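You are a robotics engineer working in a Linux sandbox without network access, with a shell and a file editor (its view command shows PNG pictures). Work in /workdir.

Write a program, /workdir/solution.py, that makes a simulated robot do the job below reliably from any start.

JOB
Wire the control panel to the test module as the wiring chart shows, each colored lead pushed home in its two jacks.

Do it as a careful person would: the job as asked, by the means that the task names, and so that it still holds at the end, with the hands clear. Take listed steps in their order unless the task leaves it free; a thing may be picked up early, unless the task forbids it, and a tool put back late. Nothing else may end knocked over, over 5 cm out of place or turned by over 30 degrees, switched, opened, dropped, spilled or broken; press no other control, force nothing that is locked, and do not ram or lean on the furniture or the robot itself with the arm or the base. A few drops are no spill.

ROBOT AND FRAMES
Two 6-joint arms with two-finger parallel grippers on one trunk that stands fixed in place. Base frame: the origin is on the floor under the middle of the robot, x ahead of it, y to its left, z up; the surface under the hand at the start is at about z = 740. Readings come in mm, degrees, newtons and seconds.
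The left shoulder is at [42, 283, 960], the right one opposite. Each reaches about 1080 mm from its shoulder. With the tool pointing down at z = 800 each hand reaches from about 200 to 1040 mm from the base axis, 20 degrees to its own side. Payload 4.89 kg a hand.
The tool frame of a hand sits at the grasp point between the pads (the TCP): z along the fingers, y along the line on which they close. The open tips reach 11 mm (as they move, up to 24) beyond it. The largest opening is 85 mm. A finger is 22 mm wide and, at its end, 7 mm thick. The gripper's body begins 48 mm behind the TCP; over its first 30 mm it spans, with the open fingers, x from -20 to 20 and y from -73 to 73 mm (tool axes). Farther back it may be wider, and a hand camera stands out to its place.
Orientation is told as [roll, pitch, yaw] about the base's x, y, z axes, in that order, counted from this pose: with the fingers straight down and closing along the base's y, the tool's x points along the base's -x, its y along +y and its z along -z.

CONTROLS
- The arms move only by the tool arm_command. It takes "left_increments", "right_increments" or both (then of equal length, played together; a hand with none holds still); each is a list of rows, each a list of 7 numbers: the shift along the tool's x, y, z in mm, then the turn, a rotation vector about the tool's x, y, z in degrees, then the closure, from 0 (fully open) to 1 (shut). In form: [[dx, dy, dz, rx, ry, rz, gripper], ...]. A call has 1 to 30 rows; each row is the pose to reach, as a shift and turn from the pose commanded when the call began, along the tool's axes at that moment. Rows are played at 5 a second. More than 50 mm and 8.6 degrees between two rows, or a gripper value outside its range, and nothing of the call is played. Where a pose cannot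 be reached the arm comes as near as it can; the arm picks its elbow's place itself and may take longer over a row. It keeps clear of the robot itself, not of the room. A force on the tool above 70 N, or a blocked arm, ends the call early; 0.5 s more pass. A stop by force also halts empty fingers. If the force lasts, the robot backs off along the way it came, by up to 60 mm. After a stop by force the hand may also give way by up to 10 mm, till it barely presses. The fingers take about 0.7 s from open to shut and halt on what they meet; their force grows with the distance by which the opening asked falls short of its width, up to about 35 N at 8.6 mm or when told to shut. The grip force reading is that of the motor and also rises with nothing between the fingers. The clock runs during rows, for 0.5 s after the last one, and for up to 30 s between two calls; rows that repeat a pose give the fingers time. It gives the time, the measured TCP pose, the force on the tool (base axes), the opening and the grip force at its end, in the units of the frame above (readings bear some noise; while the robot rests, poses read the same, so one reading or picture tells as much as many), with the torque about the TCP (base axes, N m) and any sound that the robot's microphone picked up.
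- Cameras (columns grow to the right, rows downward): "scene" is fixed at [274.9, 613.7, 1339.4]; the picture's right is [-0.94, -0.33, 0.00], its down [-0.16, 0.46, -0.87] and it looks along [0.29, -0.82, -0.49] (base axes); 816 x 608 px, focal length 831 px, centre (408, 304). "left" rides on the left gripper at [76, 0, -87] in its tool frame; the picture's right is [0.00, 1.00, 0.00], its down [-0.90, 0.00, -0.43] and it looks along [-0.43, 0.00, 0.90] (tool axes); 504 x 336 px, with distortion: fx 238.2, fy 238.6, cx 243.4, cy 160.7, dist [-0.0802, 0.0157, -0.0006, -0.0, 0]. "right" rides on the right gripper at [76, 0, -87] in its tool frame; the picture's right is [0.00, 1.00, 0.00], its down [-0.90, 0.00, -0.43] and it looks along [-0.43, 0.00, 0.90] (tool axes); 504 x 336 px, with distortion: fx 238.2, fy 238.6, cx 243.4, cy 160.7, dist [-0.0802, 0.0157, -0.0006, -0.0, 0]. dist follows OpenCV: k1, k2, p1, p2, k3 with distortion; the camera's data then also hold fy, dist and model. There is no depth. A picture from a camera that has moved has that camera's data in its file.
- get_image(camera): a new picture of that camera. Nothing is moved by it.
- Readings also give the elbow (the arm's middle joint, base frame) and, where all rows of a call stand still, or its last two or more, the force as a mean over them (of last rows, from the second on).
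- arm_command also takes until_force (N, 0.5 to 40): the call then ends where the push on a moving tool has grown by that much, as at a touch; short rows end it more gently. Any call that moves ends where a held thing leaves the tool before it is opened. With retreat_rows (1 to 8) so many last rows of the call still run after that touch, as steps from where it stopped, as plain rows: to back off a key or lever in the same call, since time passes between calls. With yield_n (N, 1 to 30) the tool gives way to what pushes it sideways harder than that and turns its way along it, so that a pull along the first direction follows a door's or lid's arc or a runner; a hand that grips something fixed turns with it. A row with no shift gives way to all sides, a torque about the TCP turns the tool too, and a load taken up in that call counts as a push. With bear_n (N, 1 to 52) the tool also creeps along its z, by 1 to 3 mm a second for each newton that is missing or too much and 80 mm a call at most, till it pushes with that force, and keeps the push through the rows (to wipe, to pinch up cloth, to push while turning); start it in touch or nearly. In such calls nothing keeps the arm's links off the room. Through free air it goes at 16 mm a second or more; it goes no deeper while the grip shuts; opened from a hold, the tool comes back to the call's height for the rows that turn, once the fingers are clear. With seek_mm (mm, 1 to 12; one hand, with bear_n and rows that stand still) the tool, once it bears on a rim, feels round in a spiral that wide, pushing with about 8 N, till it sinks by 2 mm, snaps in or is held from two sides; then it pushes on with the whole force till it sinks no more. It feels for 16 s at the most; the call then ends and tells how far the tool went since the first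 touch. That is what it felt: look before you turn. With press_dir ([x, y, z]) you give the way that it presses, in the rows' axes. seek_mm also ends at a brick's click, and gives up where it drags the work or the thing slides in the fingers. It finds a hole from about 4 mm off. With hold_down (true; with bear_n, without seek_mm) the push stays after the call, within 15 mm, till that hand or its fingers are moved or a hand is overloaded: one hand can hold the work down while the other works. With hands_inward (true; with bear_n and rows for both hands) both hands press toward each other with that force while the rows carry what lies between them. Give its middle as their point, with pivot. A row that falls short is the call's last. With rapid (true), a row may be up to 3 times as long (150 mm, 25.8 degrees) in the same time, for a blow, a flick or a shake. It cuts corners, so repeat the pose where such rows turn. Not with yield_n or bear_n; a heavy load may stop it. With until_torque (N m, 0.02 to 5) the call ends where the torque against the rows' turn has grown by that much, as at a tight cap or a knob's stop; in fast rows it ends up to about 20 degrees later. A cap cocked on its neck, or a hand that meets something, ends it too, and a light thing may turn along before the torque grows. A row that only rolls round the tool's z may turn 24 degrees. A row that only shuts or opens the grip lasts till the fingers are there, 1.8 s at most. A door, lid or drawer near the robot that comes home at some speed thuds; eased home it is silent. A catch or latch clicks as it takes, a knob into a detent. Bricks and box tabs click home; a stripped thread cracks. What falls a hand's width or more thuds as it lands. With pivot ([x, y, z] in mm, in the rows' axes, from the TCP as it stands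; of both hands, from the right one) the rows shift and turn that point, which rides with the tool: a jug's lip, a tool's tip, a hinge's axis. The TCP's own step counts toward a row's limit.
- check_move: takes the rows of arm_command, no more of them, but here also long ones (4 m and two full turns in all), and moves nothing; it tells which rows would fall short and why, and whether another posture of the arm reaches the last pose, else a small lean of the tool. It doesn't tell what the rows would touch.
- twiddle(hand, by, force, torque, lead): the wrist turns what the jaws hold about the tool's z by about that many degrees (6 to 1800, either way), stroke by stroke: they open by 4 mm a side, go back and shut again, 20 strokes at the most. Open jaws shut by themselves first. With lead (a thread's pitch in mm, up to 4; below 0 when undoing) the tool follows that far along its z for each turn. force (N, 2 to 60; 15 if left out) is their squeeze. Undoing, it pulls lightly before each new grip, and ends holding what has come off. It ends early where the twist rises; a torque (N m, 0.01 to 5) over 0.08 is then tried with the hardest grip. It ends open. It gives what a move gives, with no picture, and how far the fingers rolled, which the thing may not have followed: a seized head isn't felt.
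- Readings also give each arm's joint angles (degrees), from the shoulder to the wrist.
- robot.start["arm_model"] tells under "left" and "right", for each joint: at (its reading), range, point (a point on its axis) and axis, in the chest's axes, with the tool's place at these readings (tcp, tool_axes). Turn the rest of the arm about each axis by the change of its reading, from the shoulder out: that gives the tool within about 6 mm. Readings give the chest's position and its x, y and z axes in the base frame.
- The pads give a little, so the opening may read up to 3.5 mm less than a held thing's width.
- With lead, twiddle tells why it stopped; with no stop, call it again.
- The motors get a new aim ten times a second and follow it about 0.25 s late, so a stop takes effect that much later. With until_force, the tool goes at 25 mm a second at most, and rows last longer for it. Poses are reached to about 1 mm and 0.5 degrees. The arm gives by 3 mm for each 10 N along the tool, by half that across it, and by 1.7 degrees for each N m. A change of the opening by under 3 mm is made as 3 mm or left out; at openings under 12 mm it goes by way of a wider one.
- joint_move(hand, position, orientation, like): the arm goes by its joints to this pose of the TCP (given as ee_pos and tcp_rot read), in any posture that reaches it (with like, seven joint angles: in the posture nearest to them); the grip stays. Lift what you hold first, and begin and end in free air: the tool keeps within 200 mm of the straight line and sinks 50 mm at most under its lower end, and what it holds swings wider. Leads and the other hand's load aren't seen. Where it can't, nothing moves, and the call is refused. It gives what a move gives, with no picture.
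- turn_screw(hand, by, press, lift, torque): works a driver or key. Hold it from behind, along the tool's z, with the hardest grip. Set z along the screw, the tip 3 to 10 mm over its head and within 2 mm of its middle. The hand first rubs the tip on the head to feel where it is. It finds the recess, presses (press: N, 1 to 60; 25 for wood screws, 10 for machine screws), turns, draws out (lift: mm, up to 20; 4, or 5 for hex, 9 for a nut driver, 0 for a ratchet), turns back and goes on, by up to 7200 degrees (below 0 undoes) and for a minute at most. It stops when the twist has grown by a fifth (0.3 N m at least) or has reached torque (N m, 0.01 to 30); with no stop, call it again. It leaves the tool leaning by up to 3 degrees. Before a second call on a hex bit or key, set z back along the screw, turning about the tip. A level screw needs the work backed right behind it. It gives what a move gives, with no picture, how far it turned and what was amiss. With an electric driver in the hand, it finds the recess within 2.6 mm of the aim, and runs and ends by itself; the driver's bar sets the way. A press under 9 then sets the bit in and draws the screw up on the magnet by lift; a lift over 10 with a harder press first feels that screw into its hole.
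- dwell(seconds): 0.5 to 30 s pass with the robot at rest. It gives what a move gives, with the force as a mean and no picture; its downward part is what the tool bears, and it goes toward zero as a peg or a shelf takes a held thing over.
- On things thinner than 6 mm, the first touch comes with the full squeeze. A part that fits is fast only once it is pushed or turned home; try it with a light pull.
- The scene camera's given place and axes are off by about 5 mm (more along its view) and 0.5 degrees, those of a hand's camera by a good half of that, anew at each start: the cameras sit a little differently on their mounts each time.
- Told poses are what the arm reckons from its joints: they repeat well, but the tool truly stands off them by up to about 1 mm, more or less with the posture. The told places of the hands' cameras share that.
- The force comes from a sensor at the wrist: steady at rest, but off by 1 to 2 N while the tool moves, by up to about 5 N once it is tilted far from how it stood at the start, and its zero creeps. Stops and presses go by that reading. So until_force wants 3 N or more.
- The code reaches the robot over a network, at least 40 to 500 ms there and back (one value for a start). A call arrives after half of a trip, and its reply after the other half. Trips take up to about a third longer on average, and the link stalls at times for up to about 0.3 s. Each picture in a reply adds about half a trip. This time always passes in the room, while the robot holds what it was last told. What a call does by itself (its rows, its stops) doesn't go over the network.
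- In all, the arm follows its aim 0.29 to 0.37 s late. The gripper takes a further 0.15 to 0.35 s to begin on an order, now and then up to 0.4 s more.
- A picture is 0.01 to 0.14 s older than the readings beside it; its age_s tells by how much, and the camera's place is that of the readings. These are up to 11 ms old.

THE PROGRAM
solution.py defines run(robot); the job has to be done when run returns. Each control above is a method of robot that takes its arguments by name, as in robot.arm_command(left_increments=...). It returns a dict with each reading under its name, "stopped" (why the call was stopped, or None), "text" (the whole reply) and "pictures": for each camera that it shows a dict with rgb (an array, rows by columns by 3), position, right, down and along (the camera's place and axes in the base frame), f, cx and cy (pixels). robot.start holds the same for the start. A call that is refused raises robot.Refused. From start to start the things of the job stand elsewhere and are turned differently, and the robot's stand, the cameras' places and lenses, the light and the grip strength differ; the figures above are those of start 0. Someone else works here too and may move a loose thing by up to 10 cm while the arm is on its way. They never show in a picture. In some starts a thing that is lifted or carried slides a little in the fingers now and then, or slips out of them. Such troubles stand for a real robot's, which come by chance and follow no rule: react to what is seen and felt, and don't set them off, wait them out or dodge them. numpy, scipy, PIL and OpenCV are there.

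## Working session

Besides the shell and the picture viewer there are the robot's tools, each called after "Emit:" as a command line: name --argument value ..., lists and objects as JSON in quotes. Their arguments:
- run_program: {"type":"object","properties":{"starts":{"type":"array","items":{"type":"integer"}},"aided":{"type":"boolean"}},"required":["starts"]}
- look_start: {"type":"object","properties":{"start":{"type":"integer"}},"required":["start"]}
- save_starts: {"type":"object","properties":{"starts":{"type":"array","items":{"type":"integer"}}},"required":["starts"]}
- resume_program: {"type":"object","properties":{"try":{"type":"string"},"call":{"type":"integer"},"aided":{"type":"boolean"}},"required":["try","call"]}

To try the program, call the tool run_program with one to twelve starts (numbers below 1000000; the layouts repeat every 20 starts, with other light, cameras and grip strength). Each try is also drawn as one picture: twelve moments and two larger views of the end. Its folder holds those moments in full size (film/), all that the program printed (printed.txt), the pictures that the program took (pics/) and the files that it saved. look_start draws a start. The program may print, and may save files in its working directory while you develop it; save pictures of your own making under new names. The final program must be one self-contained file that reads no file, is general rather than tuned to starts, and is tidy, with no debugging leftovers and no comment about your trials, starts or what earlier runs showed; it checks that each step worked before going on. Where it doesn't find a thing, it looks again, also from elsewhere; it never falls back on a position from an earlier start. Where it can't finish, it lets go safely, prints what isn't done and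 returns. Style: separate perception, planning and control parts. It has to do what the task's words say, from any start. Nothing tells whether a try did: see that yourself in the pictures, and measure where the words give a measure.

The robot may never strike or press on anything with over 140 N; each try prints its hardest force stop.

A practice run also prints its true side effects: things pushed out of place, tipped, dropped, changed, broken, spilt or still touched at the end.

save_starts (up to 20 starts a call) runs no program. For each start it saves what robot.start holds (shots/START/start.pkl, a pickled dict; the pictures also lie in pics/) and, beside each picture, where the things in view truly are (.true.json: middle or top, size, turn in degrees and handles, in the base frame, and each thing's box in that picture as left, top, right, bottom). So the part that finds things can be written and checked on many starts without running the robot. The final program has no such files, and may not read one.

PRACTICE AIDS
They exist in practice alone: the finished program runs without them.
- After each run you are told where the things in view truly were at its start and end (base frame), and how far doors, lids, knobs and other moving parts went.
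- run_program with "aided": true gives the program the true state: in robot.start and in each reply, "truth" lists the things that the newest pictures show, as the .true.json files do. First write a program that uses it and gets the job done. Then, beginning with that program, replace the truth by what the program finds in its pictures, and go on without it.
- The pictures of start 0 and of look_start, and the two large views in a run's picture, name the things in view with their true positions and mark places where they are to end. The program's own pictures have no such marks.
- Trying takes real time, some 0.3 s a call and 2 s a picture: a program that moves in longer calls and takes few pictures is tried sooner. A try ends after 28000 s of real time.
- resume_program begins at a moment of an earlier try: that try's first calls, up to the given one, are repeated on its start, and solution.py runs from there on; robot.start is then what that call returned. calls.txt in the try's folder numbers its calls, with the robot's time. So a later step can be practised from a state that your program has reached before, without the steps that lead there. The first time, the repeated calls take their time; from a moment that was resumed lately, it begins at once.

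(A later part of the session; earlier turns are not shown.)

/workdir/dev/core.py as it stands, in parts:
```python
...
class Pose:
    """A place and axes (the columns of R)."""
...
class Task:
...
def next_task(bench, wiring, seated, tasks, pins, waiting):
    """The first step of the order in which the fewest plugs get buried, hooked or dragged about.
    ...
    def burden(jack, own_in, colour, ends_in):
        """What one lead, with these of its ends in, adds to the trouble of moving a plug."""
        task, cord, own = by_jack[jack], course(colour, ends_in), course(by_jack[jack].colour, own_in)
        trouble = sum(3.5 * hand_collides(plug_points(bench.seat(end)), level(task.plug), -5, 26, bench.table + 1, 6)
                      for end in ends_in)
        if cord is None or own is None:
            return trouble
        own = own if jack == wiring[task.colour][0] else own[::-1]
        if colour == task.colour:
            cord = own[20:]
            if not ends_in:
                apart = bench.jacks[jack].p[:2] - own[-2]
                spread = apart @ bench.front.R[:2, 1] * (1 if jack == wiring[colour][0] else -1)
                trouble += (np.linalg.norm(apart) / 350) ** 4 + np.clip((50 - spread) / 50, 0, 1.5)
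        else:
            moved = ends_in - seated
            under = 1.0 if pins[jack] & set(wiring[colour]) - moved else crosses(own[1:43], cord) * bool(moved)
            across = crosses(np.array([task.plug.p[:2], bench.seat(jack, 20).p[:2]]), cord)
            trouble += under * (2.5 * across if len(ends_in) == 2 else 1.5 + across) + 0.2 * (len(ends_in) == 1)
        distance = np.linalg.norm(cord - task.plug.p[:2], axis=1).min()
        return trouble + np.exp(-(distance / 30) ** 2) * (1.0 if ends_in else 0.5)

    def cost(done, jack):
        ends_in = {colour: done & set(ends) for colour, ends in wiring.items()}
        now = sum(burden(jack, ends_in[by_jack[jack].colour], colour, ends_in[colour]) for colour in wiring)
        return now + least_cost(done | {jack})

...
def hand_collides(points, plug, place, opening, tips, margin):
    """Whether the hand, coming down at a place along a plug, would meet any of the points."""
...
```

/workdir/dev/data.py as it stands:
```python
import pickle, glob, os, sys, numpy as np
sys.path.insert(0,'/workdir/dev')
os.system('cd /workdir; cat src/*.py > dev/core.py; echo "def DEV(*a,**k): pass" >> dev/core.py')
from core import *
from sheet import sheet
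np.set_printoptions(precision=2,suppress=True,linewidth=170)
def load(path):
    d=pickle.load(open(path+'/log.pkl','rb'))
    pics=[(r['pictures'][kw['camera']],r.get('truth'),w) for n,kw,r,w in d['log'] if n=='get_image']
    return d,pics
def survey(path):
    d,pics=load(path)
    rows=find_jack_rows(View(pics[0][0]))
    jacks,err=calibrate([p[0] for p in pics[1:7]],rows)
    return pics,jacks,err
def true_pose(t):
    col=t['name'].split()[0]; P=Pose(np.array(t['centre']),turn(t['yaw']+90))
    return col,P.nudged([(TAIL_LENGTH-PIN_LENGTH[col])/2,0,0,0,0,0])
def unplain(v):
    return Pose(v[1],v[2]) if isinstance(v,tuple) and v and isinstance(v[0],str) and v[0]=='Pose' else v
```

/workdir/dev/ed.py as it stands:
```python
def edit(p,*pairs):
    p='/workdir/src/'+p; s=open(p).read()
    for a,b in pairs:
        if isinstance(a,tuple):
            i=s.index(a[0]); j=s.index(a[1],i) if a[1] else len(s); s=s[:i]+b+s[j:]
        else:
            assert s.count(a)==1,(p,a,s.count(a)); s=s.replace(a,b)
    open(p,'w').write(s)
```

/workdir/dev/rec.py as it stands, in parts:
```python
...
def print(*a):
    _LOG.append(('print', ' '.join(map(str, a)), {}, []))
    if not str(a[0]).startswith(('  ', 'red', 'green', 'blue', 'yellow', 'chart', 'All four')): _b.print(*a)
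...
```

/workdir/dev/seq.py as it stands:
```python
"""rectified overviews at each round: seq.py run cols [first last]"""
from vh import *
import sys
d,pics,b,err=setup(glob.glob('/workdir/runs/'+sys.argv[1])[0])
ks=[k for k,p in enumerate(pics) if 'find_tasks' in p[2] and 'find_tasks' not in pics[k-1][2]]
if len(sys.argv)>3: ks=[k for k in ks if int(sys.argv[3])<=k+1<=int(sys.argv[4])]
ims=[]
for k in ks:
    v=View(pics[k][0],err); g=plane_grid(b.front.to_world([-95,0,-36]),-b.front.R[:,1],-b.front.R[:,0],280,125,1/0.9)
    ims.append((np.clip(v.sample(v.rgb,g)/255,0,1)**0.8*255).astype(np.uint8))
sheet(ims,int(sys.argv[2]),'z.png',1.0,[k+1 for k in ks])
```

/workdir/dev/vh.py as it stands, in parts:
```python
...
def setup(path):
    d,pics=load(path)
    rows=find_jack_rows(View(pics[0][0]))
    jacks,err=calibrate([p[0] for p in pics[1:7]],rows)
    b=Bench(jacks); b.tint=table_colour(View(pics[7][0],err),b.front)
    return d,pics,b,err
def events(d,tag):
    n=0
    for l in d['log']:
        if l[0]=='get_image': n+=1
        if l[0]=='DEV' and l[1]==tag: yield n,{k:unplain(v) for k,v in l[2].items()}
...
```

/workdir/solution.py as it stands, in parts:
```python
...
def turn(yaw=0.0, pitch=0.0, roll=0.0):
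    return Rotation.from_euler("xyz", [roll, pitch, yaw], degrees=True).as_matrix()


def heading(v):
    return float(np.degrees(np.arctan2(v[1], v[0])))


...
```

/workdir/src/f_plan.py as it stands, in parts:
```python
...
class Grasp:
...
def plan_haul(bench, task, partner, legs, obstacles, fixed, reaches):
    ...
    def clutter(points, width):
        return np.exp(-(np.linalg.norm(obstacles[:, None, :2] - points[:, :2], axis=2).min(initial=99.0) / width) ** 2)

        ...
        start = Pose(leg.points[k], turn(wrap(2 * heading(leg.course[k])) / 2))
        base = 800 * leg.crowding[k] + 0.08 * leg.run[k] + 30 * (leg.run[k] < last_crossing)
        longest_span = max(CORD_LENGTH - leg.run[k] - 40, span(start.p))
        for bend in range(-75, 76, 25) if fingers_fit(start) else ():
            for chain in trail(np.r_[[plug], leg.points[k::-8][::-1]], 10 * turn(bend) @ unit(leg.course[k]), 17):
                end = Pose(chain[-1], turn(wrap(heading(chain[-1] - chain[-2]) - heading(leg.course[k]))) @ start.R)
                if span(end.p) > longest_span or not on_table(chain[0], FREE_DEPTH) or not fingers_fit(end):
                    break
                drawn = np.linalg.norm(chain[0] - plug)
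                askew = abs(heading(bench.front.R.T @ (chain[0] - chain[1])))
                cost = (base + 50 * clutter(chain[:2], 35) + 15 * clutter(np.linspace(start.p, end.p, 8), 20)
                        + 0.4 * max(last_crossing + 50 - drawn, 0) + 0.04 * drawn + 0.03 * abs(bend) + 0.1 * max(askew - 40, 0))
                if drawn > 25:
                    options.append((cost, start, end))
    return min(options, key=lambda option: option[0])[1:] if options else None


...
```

Emit:
run_program --starts '[21,23,24,25,27,28,32,35,36,39]' --aided true

```text
start 21: the program ran to its end; ended at 496 s after 235 calls; force stops 0; side effects: none; picture: runs/019_start21/film.png
truly, at the start (base frame, mm): green lead middle [448.0, 160.0, 743.0]; green plug middle [560.0, 193.0, 746.0], turned -87.0 degrees; green plug middle [563.0, 136.0, 746.0], turned -89.0 degrees; red lead middle [417.0, 80.0, 743.0]; red plug middle [533.0, 91.0, 746.0], turned -97.0 degrees; red plug middle [520.0, 36.0, 746.0], turned -104.0 degrees; yellow lead middle [442.0, -61.0, 743.0]; yellow plug middle [551.0, -23.0, 746.0], turned -85.0 degrees; yellow plug middle [556.0, -81.0, 746.0], turned -85.0 degrees; blue lead middle [454.0, -224.0, 743.0]; blue plug middle [557.0, -168.0, 746.0], turned -76.0 degrees; blue plug middle [571.0, -224.0, 746.0], turned -76.0 degrees; locomotive shell middle [580.0, -520.0, 819.0], turned -90.0 degrees; track signal middle [585.0, 420.0, 781.0], turned 180.0 degrees; stone abutment middle [650.0, 385.0, 770.0], turned -90.0 degrees; new decoder middle [560.0, -355.0, 755.0], turned -90.0 degrees
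truly, at the end (base frame, mm): green lead middle [530.0, 43.0, 760.0]; green plug middle [633.0, 137.0, 780.0], turned -90.0 degrees; green plug middle [633.0, -51.0, 780.0], turned -90.0 degrees; red lead middle [553.0, 42.0, 761.0]; red plug middle [631.0, 185.0, 780.0], turned -90.0 degrees; red plug middle [631.0, -99.0, 780.0], turned -91.0 degrees; yellow lead middle [553.0, -54.0, 760.0]; yellow plug middle [631.0, 88.0, 780.0], turned -89.0 degrees; yellow plug middle [631.0, -195.0, 780.0], turned -90.0 degrees; blue lead middle [530.0, -52.0, 761.0]; blue plug middle [633.0, 41.0, 780.0], turned -90.0 degrees; blue plug middle [633.0, -147.0, 780.0], turned -90.0 degrees; wiring chart middle [873.0, 11.0, 885.0], turned -90.0 degrees; track signal middle [585.0, 420.0, 781.0], turned 180.0 degrees; bridge track middle [585.0, 555.0, 745.0], turned -90.0 degrees; girder span middle [647.0, 480.0, 750.0], turned -90.0 degrees
seated 8 failures 0 495.9
cpu 43.9

start 23: the program ran to its end; ended at 472 s after 227 calls; force stops 0; side effects: none; picture: runs/019_start23/film.png
truly, at the start (base frame, mm): green lead middle [445.0, 245.0, 742.0]; green plug middle [559.0, 216.0, 746.0], turned -119.0 degrees; green plug middle [531.0, 165.0, 746.0], turned -119.0 degrees; red lead middle [491.0, 55.0, 743.0]; red plug middle [592.0, 111.0, 746.0], turned -76.0 degrees; red plug middle [607.0, 55.0, 746.0], turned -76.0 degrees; yellow lead middle [369.0, -54.0, 742.0]; yellow plug middle [470.0, 2.0, 746.0], turned -76.0 degrees; yellow plug middle [484.0, -55.0, 746.0], turned -76.0 degrees; blue lead middle [378.0, -237.0, 742.0]; blue plug middle [450.0, -145.0, 746.0], turned -52.0 degrees; blue plug middle [485.0, -191.0, 746.0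], turned -52.0 degrees; stone abutment middle [650.0, 385.0, 770.0], turned -90.0 degrees; short stone pier middle [740.0, 375.0, 774.0], turned -90.0 degrees; track signal middle [585.0, 420.0, 781.0], turned 180.0 degrees; new decoder middle [560.0, -355.0, 755.0], turned -90.0 degrees
truly, at the end (base frame, mm): green lead middle [530.0, 42.0, 760.0]; green plug middle [634.0, 137.0, 780.0], turned -90.0 degrees; green plug middle [633.0, -51.0, 780.0], turned -90.0 degrees; red lead middle [553.0, 43.0, 759.0]; red plug middle [631.0, 185.0, 780.0], turned -90.0 degrees; red plug middle [631.0, -99.0, 779.0], turned -90.0 degrees; yellow lead middle [552.0, -53.0, 760.0]; yellow plug middle [631.0, 89.0, 780.0], turned -90.0 degrees; yellow plug middle [631.0, -195.0, 780.0], turned -90.0 degrees; blue lead middle [530.0, -52.0, 760.0]; blue plug middle [633.0, 41.0, 780.0], turned -90.0 degrees; blue plug middle [633.0, -147.0, 780.0], turned -90.0 degrees; wiring chart middle [869.0, -3.0, 885.0], turned -90.0 degrees; track signal middle [585.0, 420.0, 781.0], turned 180.0 degrees; bridge track middle [585.0, 555.0, 745.0], turned -90.0 degrees; girder span middle [647.0, 480.0, 750.0], turned -90.0 degrees
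seated 8 failures 0 471.9
cpu 45.9

start 24: the program ran to its end; ended at 525 s after 267 calls; force stops 0; side effects: none; picture: runs/019_start24/film.png
truly, at the start (base frame, mm): green lead middle [503.0, 209.0, 743.0]; green plug middle [614.0, 252.0, 746.0], turned -81.0 degrees; green plug middle [618.0, 194.0, 746.0], turned -87.0 degrees; red lead middle [467.0, 133.0, 743.0]; red plug middle [581.0, 126.0, 746.0], turned -106.0 degrees; red plug middle [565.0, 73.0, 746.0], turned -112.0 degrees; yellow lead middle [483.0, -30.0, 744.0]; yellow plug middle [587.0, 13.0, 746.0], turned -82.0 degrees; yellow plug middle [601.0, -42.0, 746.0], turned -87.0 degrees; blue lead middle [457.0, -87.0, 743.0]; blue plug middle [571.0, -112.0, 746.0], turned -111.0 degrees; blue plug middle [546.0, -164.0, 746.0], turned -116.0 degrees; track signal middle [635.0, 470.0, 781.0], turned 180.0 degrees; stone abutment middle [700.0, 435.0, 770.0], turned -90.0 degrees; new decoder middle [610.0, -305.0, 755.0], turned -90.0 degrees; scrap tray middle [505.0, -305.0, 751.0], turned -90.0 degrees
truly, at the end (base frame, mm): green lead middle [580.0, 92.0, 761.0]; green plug middle [684.0, 187.0, 780.0], turned -90.0 degrees; green plug middle [683.0, -1.0, 780.0], turned -90.0 degrees; red lead middle [604.0, 92.0, 761.0]; red plug middle [681.0, 235.0, 780.0], turned -90.0 degrees; red plug middle [681.0, -49.0, 780.0], turned -90.0 degrees; yellow lead middle [600.0, -3.0, 760.0]; yellow plug middle [681.0, 138.0, 780.0], turned -88.0 degrees; yellow plug middle [681.0, -144.0, 780.0], turned -94.0 degrees; blue lead middle [580.0, -3.0, 760.0]; blue plug middle [684.0, 91.0, 780.0], turned -90.0 degrees; blue plug middle [683.0, -97.0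, 780.0], turned -90.0 degrees; wiring chart middle [903.0, 14.0, 885.0], turned -86.0 degrees; track signal middle [635.0, 470.0, 781.0], turned 180.0 degrees; bridge track middle [635.0, 605.0, 745.0], turned -90.0 degrees; short stone pier middle [790.0, 425.0, 774.0], turned -90.0 degrees
seated 8 failures 1 525.0
cpu 55.7

start 25: the program ran to its end; ended at 546 s after 230 calls; force stops 0; side effects: none; picture: runs/019_start25/film.png
truly, at the start (base frame, mm): green lead middle [435.0, 218.0, 743.0]; green plug middle [551.0, 202.0, 746.0], turned -112.0 degrees; green plug middle [530.0, 148.0, 746.0], turned -112.0 degrees; red lead middle [480.0, 76.0, 743.0]; red plug middle [594.0, 66.0, 746.0], turned -110.0 degrees; red plug middle [575.0, 12.0, 746.0], turned -110.0 degrees; yellow lead middle [442.0, -27.0, 743.0]; yellow plug middle [555.0, -51.0, 746.0], turned -117.0 degrees; yellow plug middle [528.0, -103.0, 746.0], turned -117.0 degrees; blue lead middle [451.0, -219.0, 743.0]; blue plug middle [556.0, -167.0, 746.0], turned -78.0 degrees; blue plug middle [568.0, -224.0, 746.0], turned -78.0 degrees; new decoder middle [560.0, -355.0, 755.0], turned -90.0 degrees; antistatic pad middle [560.0, -355.0, 746.0], turned -90.0 degrees; scrap tray middle [455.0, -355.0, 751.0], turned -90.0 degrees; stone abutment middle [650.0, 385.0, 770.0], turned -90.0 degrees
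truly, at the end (base frame, mm): green lead middle [530.0, 43.0, 760.0]; green plug middle [633.0, 137.0, 780.0], turned -90.0 degrees; green plug middle [633.0, -51.0, 780.0], turned -90.0 degrees; red lead middle [553.0, 43.0, 760.0]; red plug middle [631.0, 185.0, 780.0], turned -89.0 degrees; red plug middle [631.0, -99.0, 780.0], turned -90.0 degrees; yellow lead middle [553.0, -53.0, 760.0]; yellow plug middle [631.0, 89.0, 780.0], turned -90.0 degrees; yellow plug middle [631.0, -195.0, 780.0], turned -90.0 degrees; blue lead middle [530.0, -52.0, 761.0]; blue plug middle [634.0, 41.0, 780.0], turned -90.0 degrees; blue plug middle [633.0, -147.0, 780.0], turned -90.0 degrees; wiring chart middle [871.0, -9.0, 885.0], turned -91.0 degrees; track signal middle [585.0, 420.0, 781.0], turned -180.0 degrees; bridge track middle [585.0, 555.0, 745.0], turned -90.0 degrees; girder span middle [647.0, 480.0, 750.0], turned -90.0 degrees
seated 8 failures 0 545.1
cpu 47.1

start 27: the program ran to its end; ended at 485 s after 235 calls; force stops 0; side effects: none; picture: runs/019_start27/film.png
truly, at the start (base frame, mm): green lead middle [430.0, 170.0, 743.0]; green plug middle [539.0, 214.0, 746.0], turned -82.0 degrees; green plug middle [546.0, 157.0, 746.0], turned -82.0 degrees; red lead middle [453.0, 49.0, 743.0]; red plug middle [556.0, 100.0, 746.0], turned -79.0 degrees; red plug middle [568.0, 43.0, 746.0], turned -79.0 degrees; yellow lead middle [399.0, -72.0, 743.0]; yellow plug middle [501.0, -16.0, 746.0], turned -76.0 degrees; yellow plug middle [515.0, -73.0, 746.0], turned -76.0 degrees; blue lead middle [443.0, -183.0, 743.0]; blue plug middle [551.0, -138.0, 746.0], turned -82.0 degrees; blue plug middle [560.0, -195.0,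 746.0], turned -82.0 degrees; stone abutment middle [650.0, 385.0, 770.0], turned -90.0 degrees; track signal middle [585.0, 420.0, 781.0], turned 180.0 degrees; new decoder middle [560.0, -355.0, 755.0], turned -90.0 degrees; short stone pier middle [740.0, 375.0, 774.0], turned -90.0 degrees
truly, at the end (base frame, mm): green lead middle [530.0, 42.0, 760.0]; green plug middle [634.0, 137.0, 780.0], turned -90.0 degrees; green plug middle [633.0, -51.0, 780.0], turned -90.0 degrees; red lead middle [553.0, 43.0, 760.0]; red plug middle [631.0, 185.0, 780.0], turned -90.0 degrees; red plug middle [631.0, -99.0, 780.0], turned -90.0 degrees; yellow lead middle [553.0, -52.0, 761.0]; yellow plug middle [631.0, 89.0, 780.0], turned -90.0 degrees; yellow plug middle [631.0, -195.0, 780.0], turned -91.0 degrees; blue lead middle [530.0, -53.0, 760.0]; blue plug middle [633.0, 41.0, 780.0], turned -90.0 degrees; blue plug middle [633.0, -147.0, 780.0], turned -90.0 degrees; wiring chart middle [873.0, -14.0, 885.0], turned -92.0 degrees; track signal middle [585.0, 420.0, 781.0], turned 180.0 degrees; bridge track middle [585.0, 555.0, 745.0], turned -90.0 degrees; girder span middle [647.0, 480.0, 750.0], turned -90.0 degrees
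seated 8 failures 0 484.5
cpu 49.5

start 28: the program ran to its end; ended at 473 s after 231 calls; force stops 0; side effects: none; picture: runs/019_start28/film.png
truly, at the start (base frame, mm): green lead middle [424.0, 157.0, 743.0]; green plug middle [538.0, 185.0, 746.0], turned -91.0 degrees; green plug middle [537.0, 127.0, 746.0], turned -91.0 degrees; red lead middle [435.0, 30.0, 743.0]; red plug middle [548.0, 56.0, 746.0], turned -91.0 degrees; red plug middle [546.0, -2.0, 746.0], turned -91.0 degrees; yellow lead middle [439.0, -73.0, 743.0]; yellow plug middle [551.0, -43.0, 746.0], turned -89.0 degrees; yellow plug middle [551.0, -101.0, 746.0], turned -89.0 degrees; blue lead middle [423.0, -218.0, 743.0]; blue plug middle [530.0, -170.0, 746.0], turned -80.0 degrees; blue plug middle [539.0, -227.0, 746.0], turned -80.0 degrees; new decoder middle [560.0, -355.0, 755.0], turned -90.0 degrees; antistatic pad middle [560.0, -355.0, 746.0], turned -90.0 degrees; scrap tray middle [455.0, -355.0, 751.0], turned -90.0 degrees; stone abutment middle [650.0, 385.0, 770.0], turned -90.0 degrees
truly, at the end (base frame, mm): green lead middle [530.0, 43.0, 760.0]; green plug middle [634.0, 137.0, 780.0], turned -90.0 degrees; green plug middle [633.0, -51.0, 780.0], turned -90.0 degrees; red lead middle [554.0, 43.0, 760.0]; red plug middle [631.0, 185.0, 780.0], turned -90.0 degrees; red plug middle [631.0, -99.0, 780.0], turned -90.0 degrees; yellow lead middle [552.0, -54.0, 760.0]; yellow plug middle [631.0, 88.0, 780.0], turned -89.0 degrees; yellow plug middle [631.0, -195.0, 780.0], turned -90.0 degrees; blue lead middle [530.0, -52.0, 761.0]; blue plug middle [634.0, 41.0, 780.0], turned -90.0 degrees; blue plug middle [633.0, -147.0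, 780.0], turned -90.0 degrees; wiring chart middle [869.0, -5.0, 885.0], turned -90.0 degrees; track signal middle [585.0, 420.0, 781.0], turned 180.0 degrees; bridge track middle [585.0, 555.0, 745.0], turned -90.0 degrees; girder span middle [647.0, 480.0, 750.0], turned -90.0 degrees
seated 8 failures 0 473.0
cpu 47.2

start 32: the program ran to its end; ended at 531 s after 257 calls; force stops 0; side effects: none; picture: runs/019_start32/film.png
truly, at the start (base frame, mm): green lead middle [453.0, 151.0, 743.0]; green plug middle [558.0, 203.0, 746.0], turned -78.0 degrees; green plug middle [570.0, 147.0, 746.0], turned -78.0 degrees; red lead middle [491.0, 38.0, 743.0]; red plug middle [602.0, 68.0, 746.0], turned -89.0 degrees; red plug middle [603.0, 10.0, 746.0], turned -89.0 degrees; yellow lead middle [454.0, -109.0, 743.0]; yellow plug middle [564.0, -75.0, 746.0], turned -87.0 degrees; yellow plug middle [567.0, -132.0, 746.0], turned -87.0 degrees; blue lead middle [485.0, -236.0, 743.0]; blue plug middle [601.0, -217.0, 746.0], turned -95.0 degrees; blue plug middle [596.0, -275.0, 746.0], turned -95.0 degrees; new decoder middle [560.0, -355.0, 755.0], turned -90.0 degrees; antistatic pad middle [560.0, -355.0, 746.0], turned -90.0 degrees; wiring chart middle [872.0, -14.0, 885.0], turned -88.0 degrees; scrap tray middle [455.0, -355.0, 751.0], turned -90.0 degrees
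truly, at the end (base frame, mm): green lead middle [530.0, 42.0, 760.0]; green plug middle [634.0, 137.0, 780.0], turned -90.0 degrees; green plug middle [633.0, -51.0, 780.0], turned -90.0 degrees; red lead middle [555.0, 43.0, 760.0]; red plug middle [631.0, 185.0, 780.0], turned -90.0 degrees; red plug middle [631.0, -99.0, 780.0], turned -90.0 degrees; yellow lead middle [552.0, -53.0, 764.0]; yellow plug middle [631.0, 89.0, 780.0], turned -90.0 degrees; yellow plug middle [631.0, -195.0, 780.0], turned -90.0 degrees; blue lead middle [531.0, -54.0, 759.0]; blue plug middle [633.0, 41.0, 780.0], turned -90.0 degrees; blue plug middle [633.0, -147.0, 780.0], turned -90.0 degrees; wiring chart middle [872.0, -14.0, 885.0], turned -88.0 degrees; track signal middle [585.0, 420.0, 781.0], turned 180.0 degrees; bridge track middle [585.0, 555.0, 745.0], turned -90.0 degrees; girder span middle [647.0, 480.0, 750.0], turned -90.0 degrees
seated 8 failures 1 530.6
cpu 47.3

start 35: the program ran to its end; ended at 481 s after 227 calls; force stops 0; side effects: none; picture: runs/019_start35/film.png
truly, at the start (base frame, mm): green lead middle [424.0, 216.0, 743.0]; green plug middle [525.0, 276.0, 746.0], turned -74.0 degrees; green plug middle [541.0, 220.0, 746.0], turned -74.0 degrees; red lead middle [418.0, 108.0, 743.0]; red plug middle [532.0, 122.0, 746.0], turned -97.0 degrees; red plug middle [524.0, 65.0, 746.0], turned -97.0 degrees; yellow lead middle [444.0, -88.0, 743.0]; yellow plug middle [534.0, -16.0, 746.0], turned -66.0 degrees; yellow plug middle [558.0, -69.0, 746.0], turned -66.0 degrees; blue lead middle [415.0, -199.0, 743.0]; blue plug middle [516.0, -140.0, 746.0], turned -74.0 degrees; blue plug middle [532.0, -196.0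, 746.0], turned -74.0 degrees; new decoder middle [560.0, -305.0, 755.0], turned -90.0 degrees; track signal middle [585.0, 470.0, 781.0], turned 180.0 degrees; antistatic pad middle [560.0, -305.0, 746.0], turned -90.0 degrees; scrap tray middle [455.0, -305.0, 751.0], turned -90.0 degrees
truly, at the end (base frame, mm): green lead middle [530.0, 93.0, 760.0]; green plug middle [634.0, 187.0, 780.0], turned -90.0 degrees; green plug middle [633.0, -1.0, 780.0], turned -90.0 degrees; red lead middle [553.0, 93.0, 760.0]; red plug middle [631.0, 235.0, 780.0], turned -90.0 degrees; red plug middle [631.0, -49.0, 780.0], turned -90.0 degrees; yellow lead middle [553.0, -3.0, 761.0]; yellow plug middle [631.0, 139.0, 780.0], turned -90.0 degrees; yellow plug middle [631.0, -145.0, 780.0], turned -90.0 degrees; blue lead middle [530.0, -2.0, 761.0]; blue plug middle [633.0, 91.0, 780.0], turned -90.0 degrees; blue plug middle [633.0, -97.0, 780.0], turned -90.0 degrees; wiring chart middle [864.0, 21.0, 885.0], turned -92.0 degrees; track signal middle [585.0, 470.0, 781.0], turned 180.0 degrees; bridge track middle [585.0, 605.0, 745.0], turned -90.0 degrees; stone abutment middle [650.0, 435.0, 770.0], turned -90.0 degrees
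seated 8 failures 0 480.4
cpu 45.9

start 36: the program ran to its end; ended at 698 s after 352 calls; force stops 0; side effects: none; picture: runs/019_start36/film.png
truly, at the start (base frame, mm): green lead middle [429.0, 238.0, 742.0]; green plug middle [544.0, 212.0, 746.0], turned -117.0 degrees; green plug middle [518.0, 161.0, 746.0], turned -117.0 degrees; red lead middle [449.0, 61.0, 743.0]; red plug middle [564.0, 62.0, 746.0], turned -104.0 degrees; red plug middle [550.0, 6.0, 746.0], turned -104.0 degrees; yellow lead middle [423.0, -125.0, 743.0]; yellow plug middle [515.0, -55.0, 746.0], turned -67.0 degrees; yellow plug middle [537.0, -109.0, 746.0], turned -67.0 degrees; blue lead middle [503.0, -286.0, 751.0]; blue plug middle [599.0, -223.0, 746.0], turned -71.0 degrees; blue plug middle [618.0, -278.0, 746.0], turned -71.0 degrees; new decoder middle [560.0, -355.0, 755.0], turned -90.0 degrees; antistatic pad middle [560.0, -355.0, 746.0], turned -90.0 degrees; scrap tray middle [455.0, -355.0, 751.0], turned -90.0 degrees; locomotive shell middle [580.0, -520.0, 819.0], turned -90.0 degrees
truly, at the end (base frame, mm): green lead middle [530.0, 42.0, 760.0]; green plug middle [634.0, 137.0, 780.0], turned -90.0 degrees; green plug middle [633.0, -51.0, 780.0], turned -90.0 degrees; red lead middle [553.0, 42.0, 760.0]; red plug middle [631.0, 185.0, 780.0], turned -90.0 degrees; red plug middle [631.0, -99.0, 780.0], turned -90.0 degrees; yellow lead middle [550.0, -56.0, 766.0]; yellow plug middle [631.0, 89.0, 780.0], turned -90.0 degrees; yellow plug middle [631.0, -195.0, 781.0], turned -90.0 degrees; blue lead middle [531.0, -55.0, 758.0]; blue plug middle [633.0, 41.0, 780.0], turned -90.0 degrees; blue plug middle [633.0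, -147.0, 780.0], turned -90.0 degrees; wiring chart middle [869.0, -5.0, 885.0], turned -90.0 degrees; track signal middle [585.0, 420.0, 781.0], turned 180.0 degrees; bridge track middle [585.0, 555.0, 745.0], turned -90.0 degrees; girder span middle [647.0, 480.0, 750.0], turned -90.0 degrees
seated 8 failures 5 697.6
cpu 77.7

start 39: the program ran to its end; ended at 542 s after 261 calls; force stops 0; side effects: none; picture: runs/019_start39/film.png
truly, at the start (base frame, mm): green lead middle [479.0, 174.0, 743.0]; green plug middle [591.0, 207.0, 746.0], turned -88.0 degrees; green plug middle [594.0, 150.0, 746.0], turned -88.0 degrees; red lead middle [459.0, 56.0, 743.0]; red plug middle [573.0, 74.0, 746.0], turned -95.0 degrees; red plug middle [568.0, 16.0, 746.0], turned -95.0 degrees; yellow lead middle [494.0, -86.0, 743.0]; yellow plug middle [606.0, -59.0, 746.0], turned -91.0 degrees; yellow plug middle [605.0, -117.0, 746.0], turned -91.0 degrees; blue lead middle [420.0, -257.0, 743.0]; blue plug middle [513.0, -185.0, 746.0], turned -67.0 degrees; blue plug middle [536.0, -239.0, 746.0], turned -67.0 degrees; track signal middle [585.0, 420.0, 781.0], turned 180.0 degrees; stone abutment middle [650.0, 385.0, 770.0], turned -90.0 degrees; new decoder middle [560.0, -355.0, 755.0], turned -90.0 degrees; short stone pier middle [740.0, 375.0, 774.0], turned -90.0 degrees
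truly, at the end (base frame, mm): green lead middle [531.0, 48.0, 760.0]; green plug middle [634.0, 137.0, 780.0], turned -90.0 degrees; green plug middle [633.0, -51.0, 780.0], turned -90.0 degrees; red lead middle [551.0, 37.0, 766.0]; red plug middle [631.0, 184.0, 780.0], turned -89.0 degrees; red plug middle [631.0, -99.0, 780.0], turned -90.0 degrees; yellow lead middle [551.0, -52.0, 764.0]; yellow plug middle [631.0, 89.0, 780.0], turned -90.0 degrees; yellow plug middle [631.0, -195.0, 780.0], turned -91.0 degrees; blue lead middle [530.0, -52.0, 761.0]; blue plug middle [634.0, 41.0, 780.0], turned -90.0 degrees; blue plug middle [633.0, -147.0, 780.0], turned -90.0 degrees; wiring chart middle [877.0, 24.0, 885.0], turned -89.0 degrees; track signal middle [585.0, 420.0, 781.0], turned 180.0 degrees; bridge track middle [585.0, 555.0, 745.0], turned -90.0 degrees; girder span middle [647.0, 480.0, 750.0], turned -90.0 degrees
seated 8 failures 1 541.5
cpu 55.5
```

```bash
cd /workdir && cp solution.py dev/solution_019.py; python dev/show.py 019 | cut -c1-230; cd dev; python seq.py 019_start36 4
```

```text
== 019_start21 y2 y7 r0 r5 g4 g1 b3 b6
   61 b3 (552,-169,13°) G64:-17,-5,26,1.5,9,37 H66:x-1.1 p-20.1 f0.88 w13.3
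== 019_start23 r0 r5 y2 y7 g4 g1 b3 b6
== 019_start24 y7 y2 r0 r5 b3 b6 b3 g4 g1
   19 y2 (588,10,15°) !pinned {3} G22:-5,-5,26,1.5,0,4 P8.3>-0.2,1.7,0.4 snap
   52 b3 (599,-78,-60°) G55:-49,-5,26,5.9,38.3,60 !haul [535. -14.] [-118.   55.] 0.4 2.3 !plug had to be hauled into open first
   75 g4 (616,193,5°) G78:-37,-9,19,1.5,18.1,54 H80:x-2.4 p-14.9 f0.93 w12.7
== 019_start25 r0 y7 y2 r5 g4 g1 b3 b6
   35 r5 (575,12,-29°) !pinned {2} G38:-5,-5,26,1.5,0,4
   59 b3 (551,-169,11°) G62:-17,-5,26,1.5,9.2,37 H64:x-1.4 p-15.7 f0.87 w13.3 H65:x-1.2 p-13.8 f0.91 w12.7
   68 b6 (565,-213,-58°) G71:-5,-5,26,1.5,0,4 H73:x-2.3 p-11.5 f0.94 w13.3
== 019_start27 r0 r5 y2 y7 b3 b6 g4 g1
   43 b3 (548,-137,9°) G46:-29,-9,26,1.5,14.2,48 H48:x-1.4 p-15.9 f0.9 w13 H49:x-1.1 p-11.5 f0.93 w13
   61 g4 (544,157,8°) G64:-9,-9,26,1.5,2.9,26 !again 5.5
== 019_start28 y7 r5 r0 y2 g4 g1 b3 b6
== 019_start32 r5 r0 y2 b3 b6 y7 y7 g4 g1
   36 b3 (599,-217,-5°) G39:-5,-5,26,1.5,0,4 H41:x-2.2 p-12.7 f0.93 w12.9
   52 y7 (570,-129,-43°) !pinned {3} G55:-65,-5,19,1.5,23.4,60 !hooked !haul [450.  -1.] [ -6. 170.] 0.2 2.3 !plug had to be hauled into open first
   68 g4 (570,146,13°) G71:-41,-9,19,1.5,18.7,58 H73:x-2.1 p-18.7 f0.92 w12.9 !again 5.3
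== 019_start35 r0 r5 y7 y2 g4 g1 b3 b6
   19 r5 (529,68,-42°) G22:-5,-5,26,1.5,0,4 H24:x-1.4 p-10.1 f0.94 w13.2
   27 y7 (559,-68,23°) G30:-5,-5,26,1.5,0,4 H32:x-2.4 p-10.8 f0.94 w12.8
   43 g4 (540,220,17°) G46:-5,-5,26,1.5,0,15 H48:x-2.1 p-11 f0.94 w12.8
   59 b3 (514,-140,14°) G62:-5,-5,26,1.5,0,4 H64:x-2 p-11.4 f0.9 w12.8
== 019_start36 r5 r0 y2 b3 b6 b6 b6 y7 y7 y7 g1 g4 g1
   43 b6 (612,-273,-64°) G46:-65,-5,26,1.5,999,4 !haul [ 585. -219.] [-15.  26.] -0.2 2.8 !plug had to be hauled into open first
   50 b6 (597,-246,-64°) G53:-65,-5,26,1.5,999,4 !haul [ 575. -203.] [-40.   5.] -0.0 2.8 !plug had to be hauled into open first
   65 y7 (542,-102,-53°) !pinned {3} G68:-5,-5,26,1.5,0,7 !hooked !haul [459.   4.] [ 12. 160.] -0.3 3.2 !plug had to be hauled into open first
   77 y7 (519,-12,-69°) G80:-41,-5,19,5.5,45.3,60 !haul [484.  67.] [-61. 126.] 0.1 2.8 !plug had to be hauled into open first
   102 g1 (544,203,-59°) G105:-65,-9,19,5,27.4,60 !haul [480. 253.] [-39. -11.] 0.3 2.8 !plug had to be hauled into open first
== 019_start39 y7 y2 r5 g4 g1 r0 r0 b3 b6
   29 r5 (567,16,-6°) !pinned {2} G32:3,-5,26,1.7,8.8,4
   54 r0 (572,70,27°) !pinned {4} G57:-49,-9,19,2.6,17.8,60 !hooked !haul [461. -10.] [   5. -160.] 0.0 2.7 !plug had to be hauled into open first
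   71 b3 (532,-215,17°) G74:-41,-5,19,1.7,13.1,55 H76:x-0.3 p-18.6 f0.84 w12.9 H77:x0.3 p-12.4 f0.91 w12.9
   80 b6 (538,-224,-66°) G83:-5,-5,26,1.5,0,4 H85:x-1.9 p-11.7 f0.92 w12.9
```

View /workdir/dev/z.png

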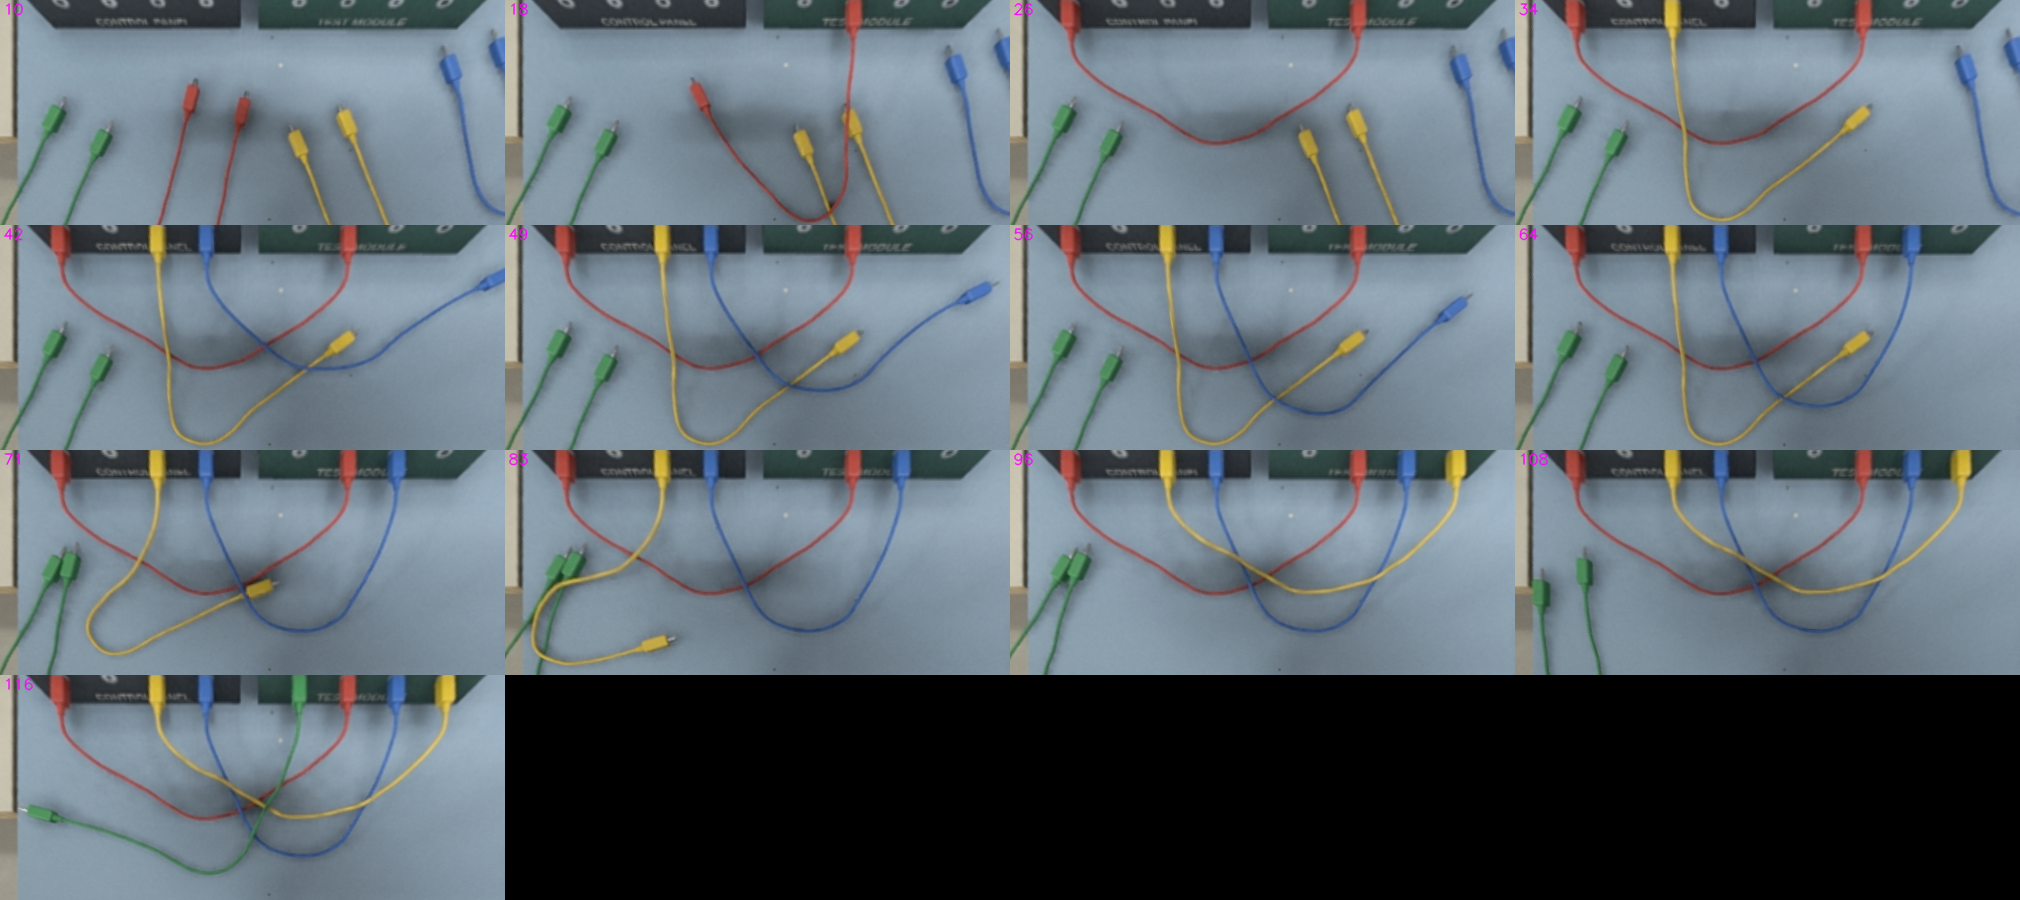

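```bash
cd /workdir/dev && cat > dp.py <<'E'
from vh import *
import core
W=dict(red=(0,5),yellow=(2,7),green=(1,4),blue=(3,6)); N='rgybgrby'
if not os.path.exists('dp.pkl'):
    S={}
    for path in sorted(glob.glob('/workdir/runs/01[589]*')):
        k=int(path.split('start')[1])%20
        d,pics,b,err=setup(path); S[k]=(b,[e for n,e in events(d,'legs')])
    pickle.dump(S,open('dp.pkl','wb'))
for k,(b,E) in sorted(pickle.load(open('dp.pkl','rb')).items()):
    e=E[0]; tasks=[Task(c,Pose(p,R),j) for c,p,R,j in e['tasks']]; pins=e['pins']; tr=[]
    core.DEV=lambda tag,**k: tr.append(k)
    next_task(b,W,set(),tasks,pins,[0]*8); cost,least=tr[0]['cost'],tr[0]['least']
    done=frozenset(); s=''
    while len(done)<8:
        j=min((j for j in range(8) if j not in done),key=lambda j:cost(done,j)); c=cost(done,j)-least(done|{j}); s+=f" {N[j]}{j}"+(f":{c:.1f}" if c>0.65 else ''); done|={j}
    nxt=' '.join((lambda t:f"{N[t.jack]}{t.jack}")(next_task(b,W,e['seated'],[Task(c,Pose(p,R),j) for c,p,R,j in e['tasks']],e['pins'],[0]*8)) for e in E[1:6])
    print(k,s,f"= {least(frozenset()):.1f}  |",nxt)
E
python dp.py; python - <<'E'
from ed import edit
edit('f_plan.py',("sum(3.5 * hand_collides(","sum(2.0 * hand_collides("),("under * (2.5 * across if len(ends_in) == 2 else 1.5 + across)","under * (3.5 * across if len(ends_in) == 2 else 1.5 + 2 * across)"))
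E
echo; python dp.py
```

```text
0  r5 g1:0.8 r0 y7:1.1 y2 g4:1.1 b3:1.3 b6 = 5.7  | g1 r0 y7 y2 g4
1  y2 y7 r0 r5 g4:1.2 g1 b3:1.5 b6 = 4.5  | y7 r0 r5 g4 g1
2  y7 r0 y2 b3 b6:1.2 r5 g4:1.2 g1 = 4.5  | r0 y2 y2 y2 y2
3  r0 r5 y2 y7 g4:0.9 g1 b3 b6 = 2.0  | r5 y2 y7 g4 g1
4  y7 y2:1.5 r0 r5 g4:1.2 g1 b3:0.9 b6 = 5.2  | y2 r0 r5 b3 b6
5  r0 y7 y2 r5 g4:1.1 g1 b3:1.5 b6 = 3.7  | y7 y2 r5 g4 g1
6  r5 r0 y2:1.0 y7:0.8 g4:1.4 g1 b3:0.7 b6 = 4.1  | r0 y2 y7 g4 g1
7  r0 r5 y2 y7 b3:1.3 b6:0.7 g4:1.4 g1 = 4.2  | r5 y2 y7 b3 b6
8  y7 r5 r0 y2:0.9 g4:1.3 g1 b3:1.0 b6 = 4.3  | r5 r0 y2 g4 g1
9  y7:1.6 y2 r5:1.0 g4:0.7 g1:1.7 r0:3.3 b3 b6 = 8.9  | y2 g4 g1 r0 r0
10  y7 r0 y2 r5 b3 b6 g4:1.3 g1 = 2.5  | r0 y2 r5 b6 b3
11  y2 y7 r0 r5:0.8 b3:1.3 b6 g4:1.4 g1 = 3.9  | y7 r0 r5 g4 g1
12  r5 r0 y2:1.2 b6:1.7 b3 y7:2.2 g4:1.2 g1 = 6.9  | r0 y2 b3 b6 y7
13  r0 y7 r5 y2 b3:0.9 b6:0.8 g4:1.4 g1 = 3.8  | y7 r5 y2 b3 b6
14  r0 y2:2.0 y7 r5 g4:1.4 g1 b3:0.7 b6 = 5.0  | y7 y2 r5 b6 b3
15  r0 r5 y7 y2:0.7 g4:1.2 g1 b3:0.8 b6 = 3.2  | r5 y7 y2 g4 g1
16  r5 r0 y2 b6:1.7 b3 y7:2.3 g4:0.8 g1 = 5.7  | r0 y2 b3 b6 b6
18  r0 r5 y2 y7 g4:1.5 g1 b3:0.9 b6 = 3.4  | r5 y2 y7 g4 g1
19  y7 y2 r5 g4 g1:1.7 r0:3.5 b3:0.8 b6 = 7.6  | y2 r5 g4 g1 r0

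0  r5 g1:0.8 r0 y7:1.1 y2 g4:1.1 b3:1.3 b6 = 5.7  | g1 r0 y7 y2 g4
1  y2 y7 r0 r5 g4:1.2 g1 b3:1.5 b6 = 4.5  | y7 r0 r5 g4 g1
2  y7 r0 y2 b3 b6:1.2 r5 g4:1.2 g1 = 4.5  | r0 y2 y2 y2 y2
3  r0 r5 y2 y7 g4:0.9 g1 b3 b6 = 2.0  | r5 y2 y7 g4 g1
4  y7 y2:1.5 r0 r5 g4:1.2 g1 b3:0.9 b6 = 5.2  | y2 r0 r5 b3 b6
5  r0 y7 y2 r5 g4:1.1 g1 b3:1.5 b6 = 3.7  | y7 y2 r5 g4 g1
6  r5 r0 y2:1.0 y7:0.8 g4:1.4 g1 b3:0.7 b6 = 4.1  | r0 y2 y7 g4 g1
7  r0 r5 y2 y7 b3:1.3 b6:0.7 g4:1.4 g1 = 4.2  | r5 y2 y7 b3 b6
8  y7 r5 r0 y2:0.9 g4:1.3 g1 b3:1.0 b6 = 4.3  | r5 r0 y2 g4 g1
9  y7:1.6 y2 g1:1.4 r0:0.7 r5:1.0 g4:3.3 b3 b6 = 8.7  | y2 g1 g1 r0 r0
10  y7 r0 y2 r5 b3 b6 g4:1.3 g1 = 2.5  | r0 y2 r5 b6 b3
11  y2 y7 r0 r5:0.8 b3:1.3 b6 g4:1.4 g1 = 3.9  | y7 r0 r5 g4 g1
12  r0 y7 y2 r5 g4:1.2 g1 b6:1.5 b3:2.6 = 6.1  | r0 y7 y7 y7 y7
13  r0 y7 r5 y2 b3:0.9 b6:0.8 g4:1.4 g1 = 3.8  | y7 r5 b6 b3 b6
14  r0 y2:2.0 y7 r5 g4:1.4 g1 b3:0.7 b6 = 5.0  | y7 y2 r5 b6 b3
15  r0 r5 y7 y2:0.7 g4:1.2 g1 b3:0.8 b6 = 3.2  | r5 y7 y2 g4 g1
16  r5 r0 y7 y2 g4:0.8 g1 b6:1.5 b3:2.4 = 5.5  | r0 y7 y7 b6 b6
18  r0 r5 y2 y7 g4:1.5 g1:0.8 b3:0.9 b6 = 3.6  | r5 y2 y7 g4 g1
19  y7 r0 y2 r5 g4:2.8 g1:2.5 b3:0.8 b6:0.7 = 7.7  | r0 r5 g4 g1 r0
```

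```bash
cd /workdir/dev && python - <<'E'
from ed import edit
edit('f_plan.py',("""                drawn = np.linalg.norm(chain[0] - plug)
                askew = abs(heading(bench.front.R.T @ (chain[0] - chain[1])))
                cost = (base + 50 * clutter(chain[:2], 35) + 15 * clutter(np.linspace(start.p, end.p, 8), 20)
                        + 0.4 * max(last_crossing + 50 - drawn, 0) + 0.04 * drawn + 0.03 * abs(bend) + 0.1 * max(askew - 40, 0))
                if drawn > 25:
                    options.append((cost, start, end))
""","""                drawn, lying = np.linalg.norm(chain[0] - plug), Pose(chain[0], turn(heading(chain[0] - chain[1])))
                askew = abs(heading(bench.front.R.T @ lying.R[:, 0]))
                ends_badly = (50 * clutter(chain[:2], 35) + 20 * hand_collides(fixed, lying, -5, 26, bench.table, 15)
                              + 0.4 * max(last_crossing + 50 - drawn, 0) + 0.1 * max(askew - 40, 0))
                on_the_way = 15 * clutter(np.linspace(start.p, end.p, 8), 20) + 0.04 * drawn + 0.03 * abs(bend)
                if drawn > 25:
                    options.append((base + on_the_way + ends_badly, start, end))
"""))
E
python hl.py 019_start36:4,5; cd ..; cat src/*.py dev/rec.py > solution.py
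```

```text
019_start36 4 blue 6 inf [(array([ 585., -219.,  744.]), -59), (array([ 527., -180.,  744.]), -35)] 0.3
019_start36 5 blue 6 inf [(array([ 575., -203.,  744.]), -57), (array([ 535., -197.,  744.]), -13)] 0.4
```

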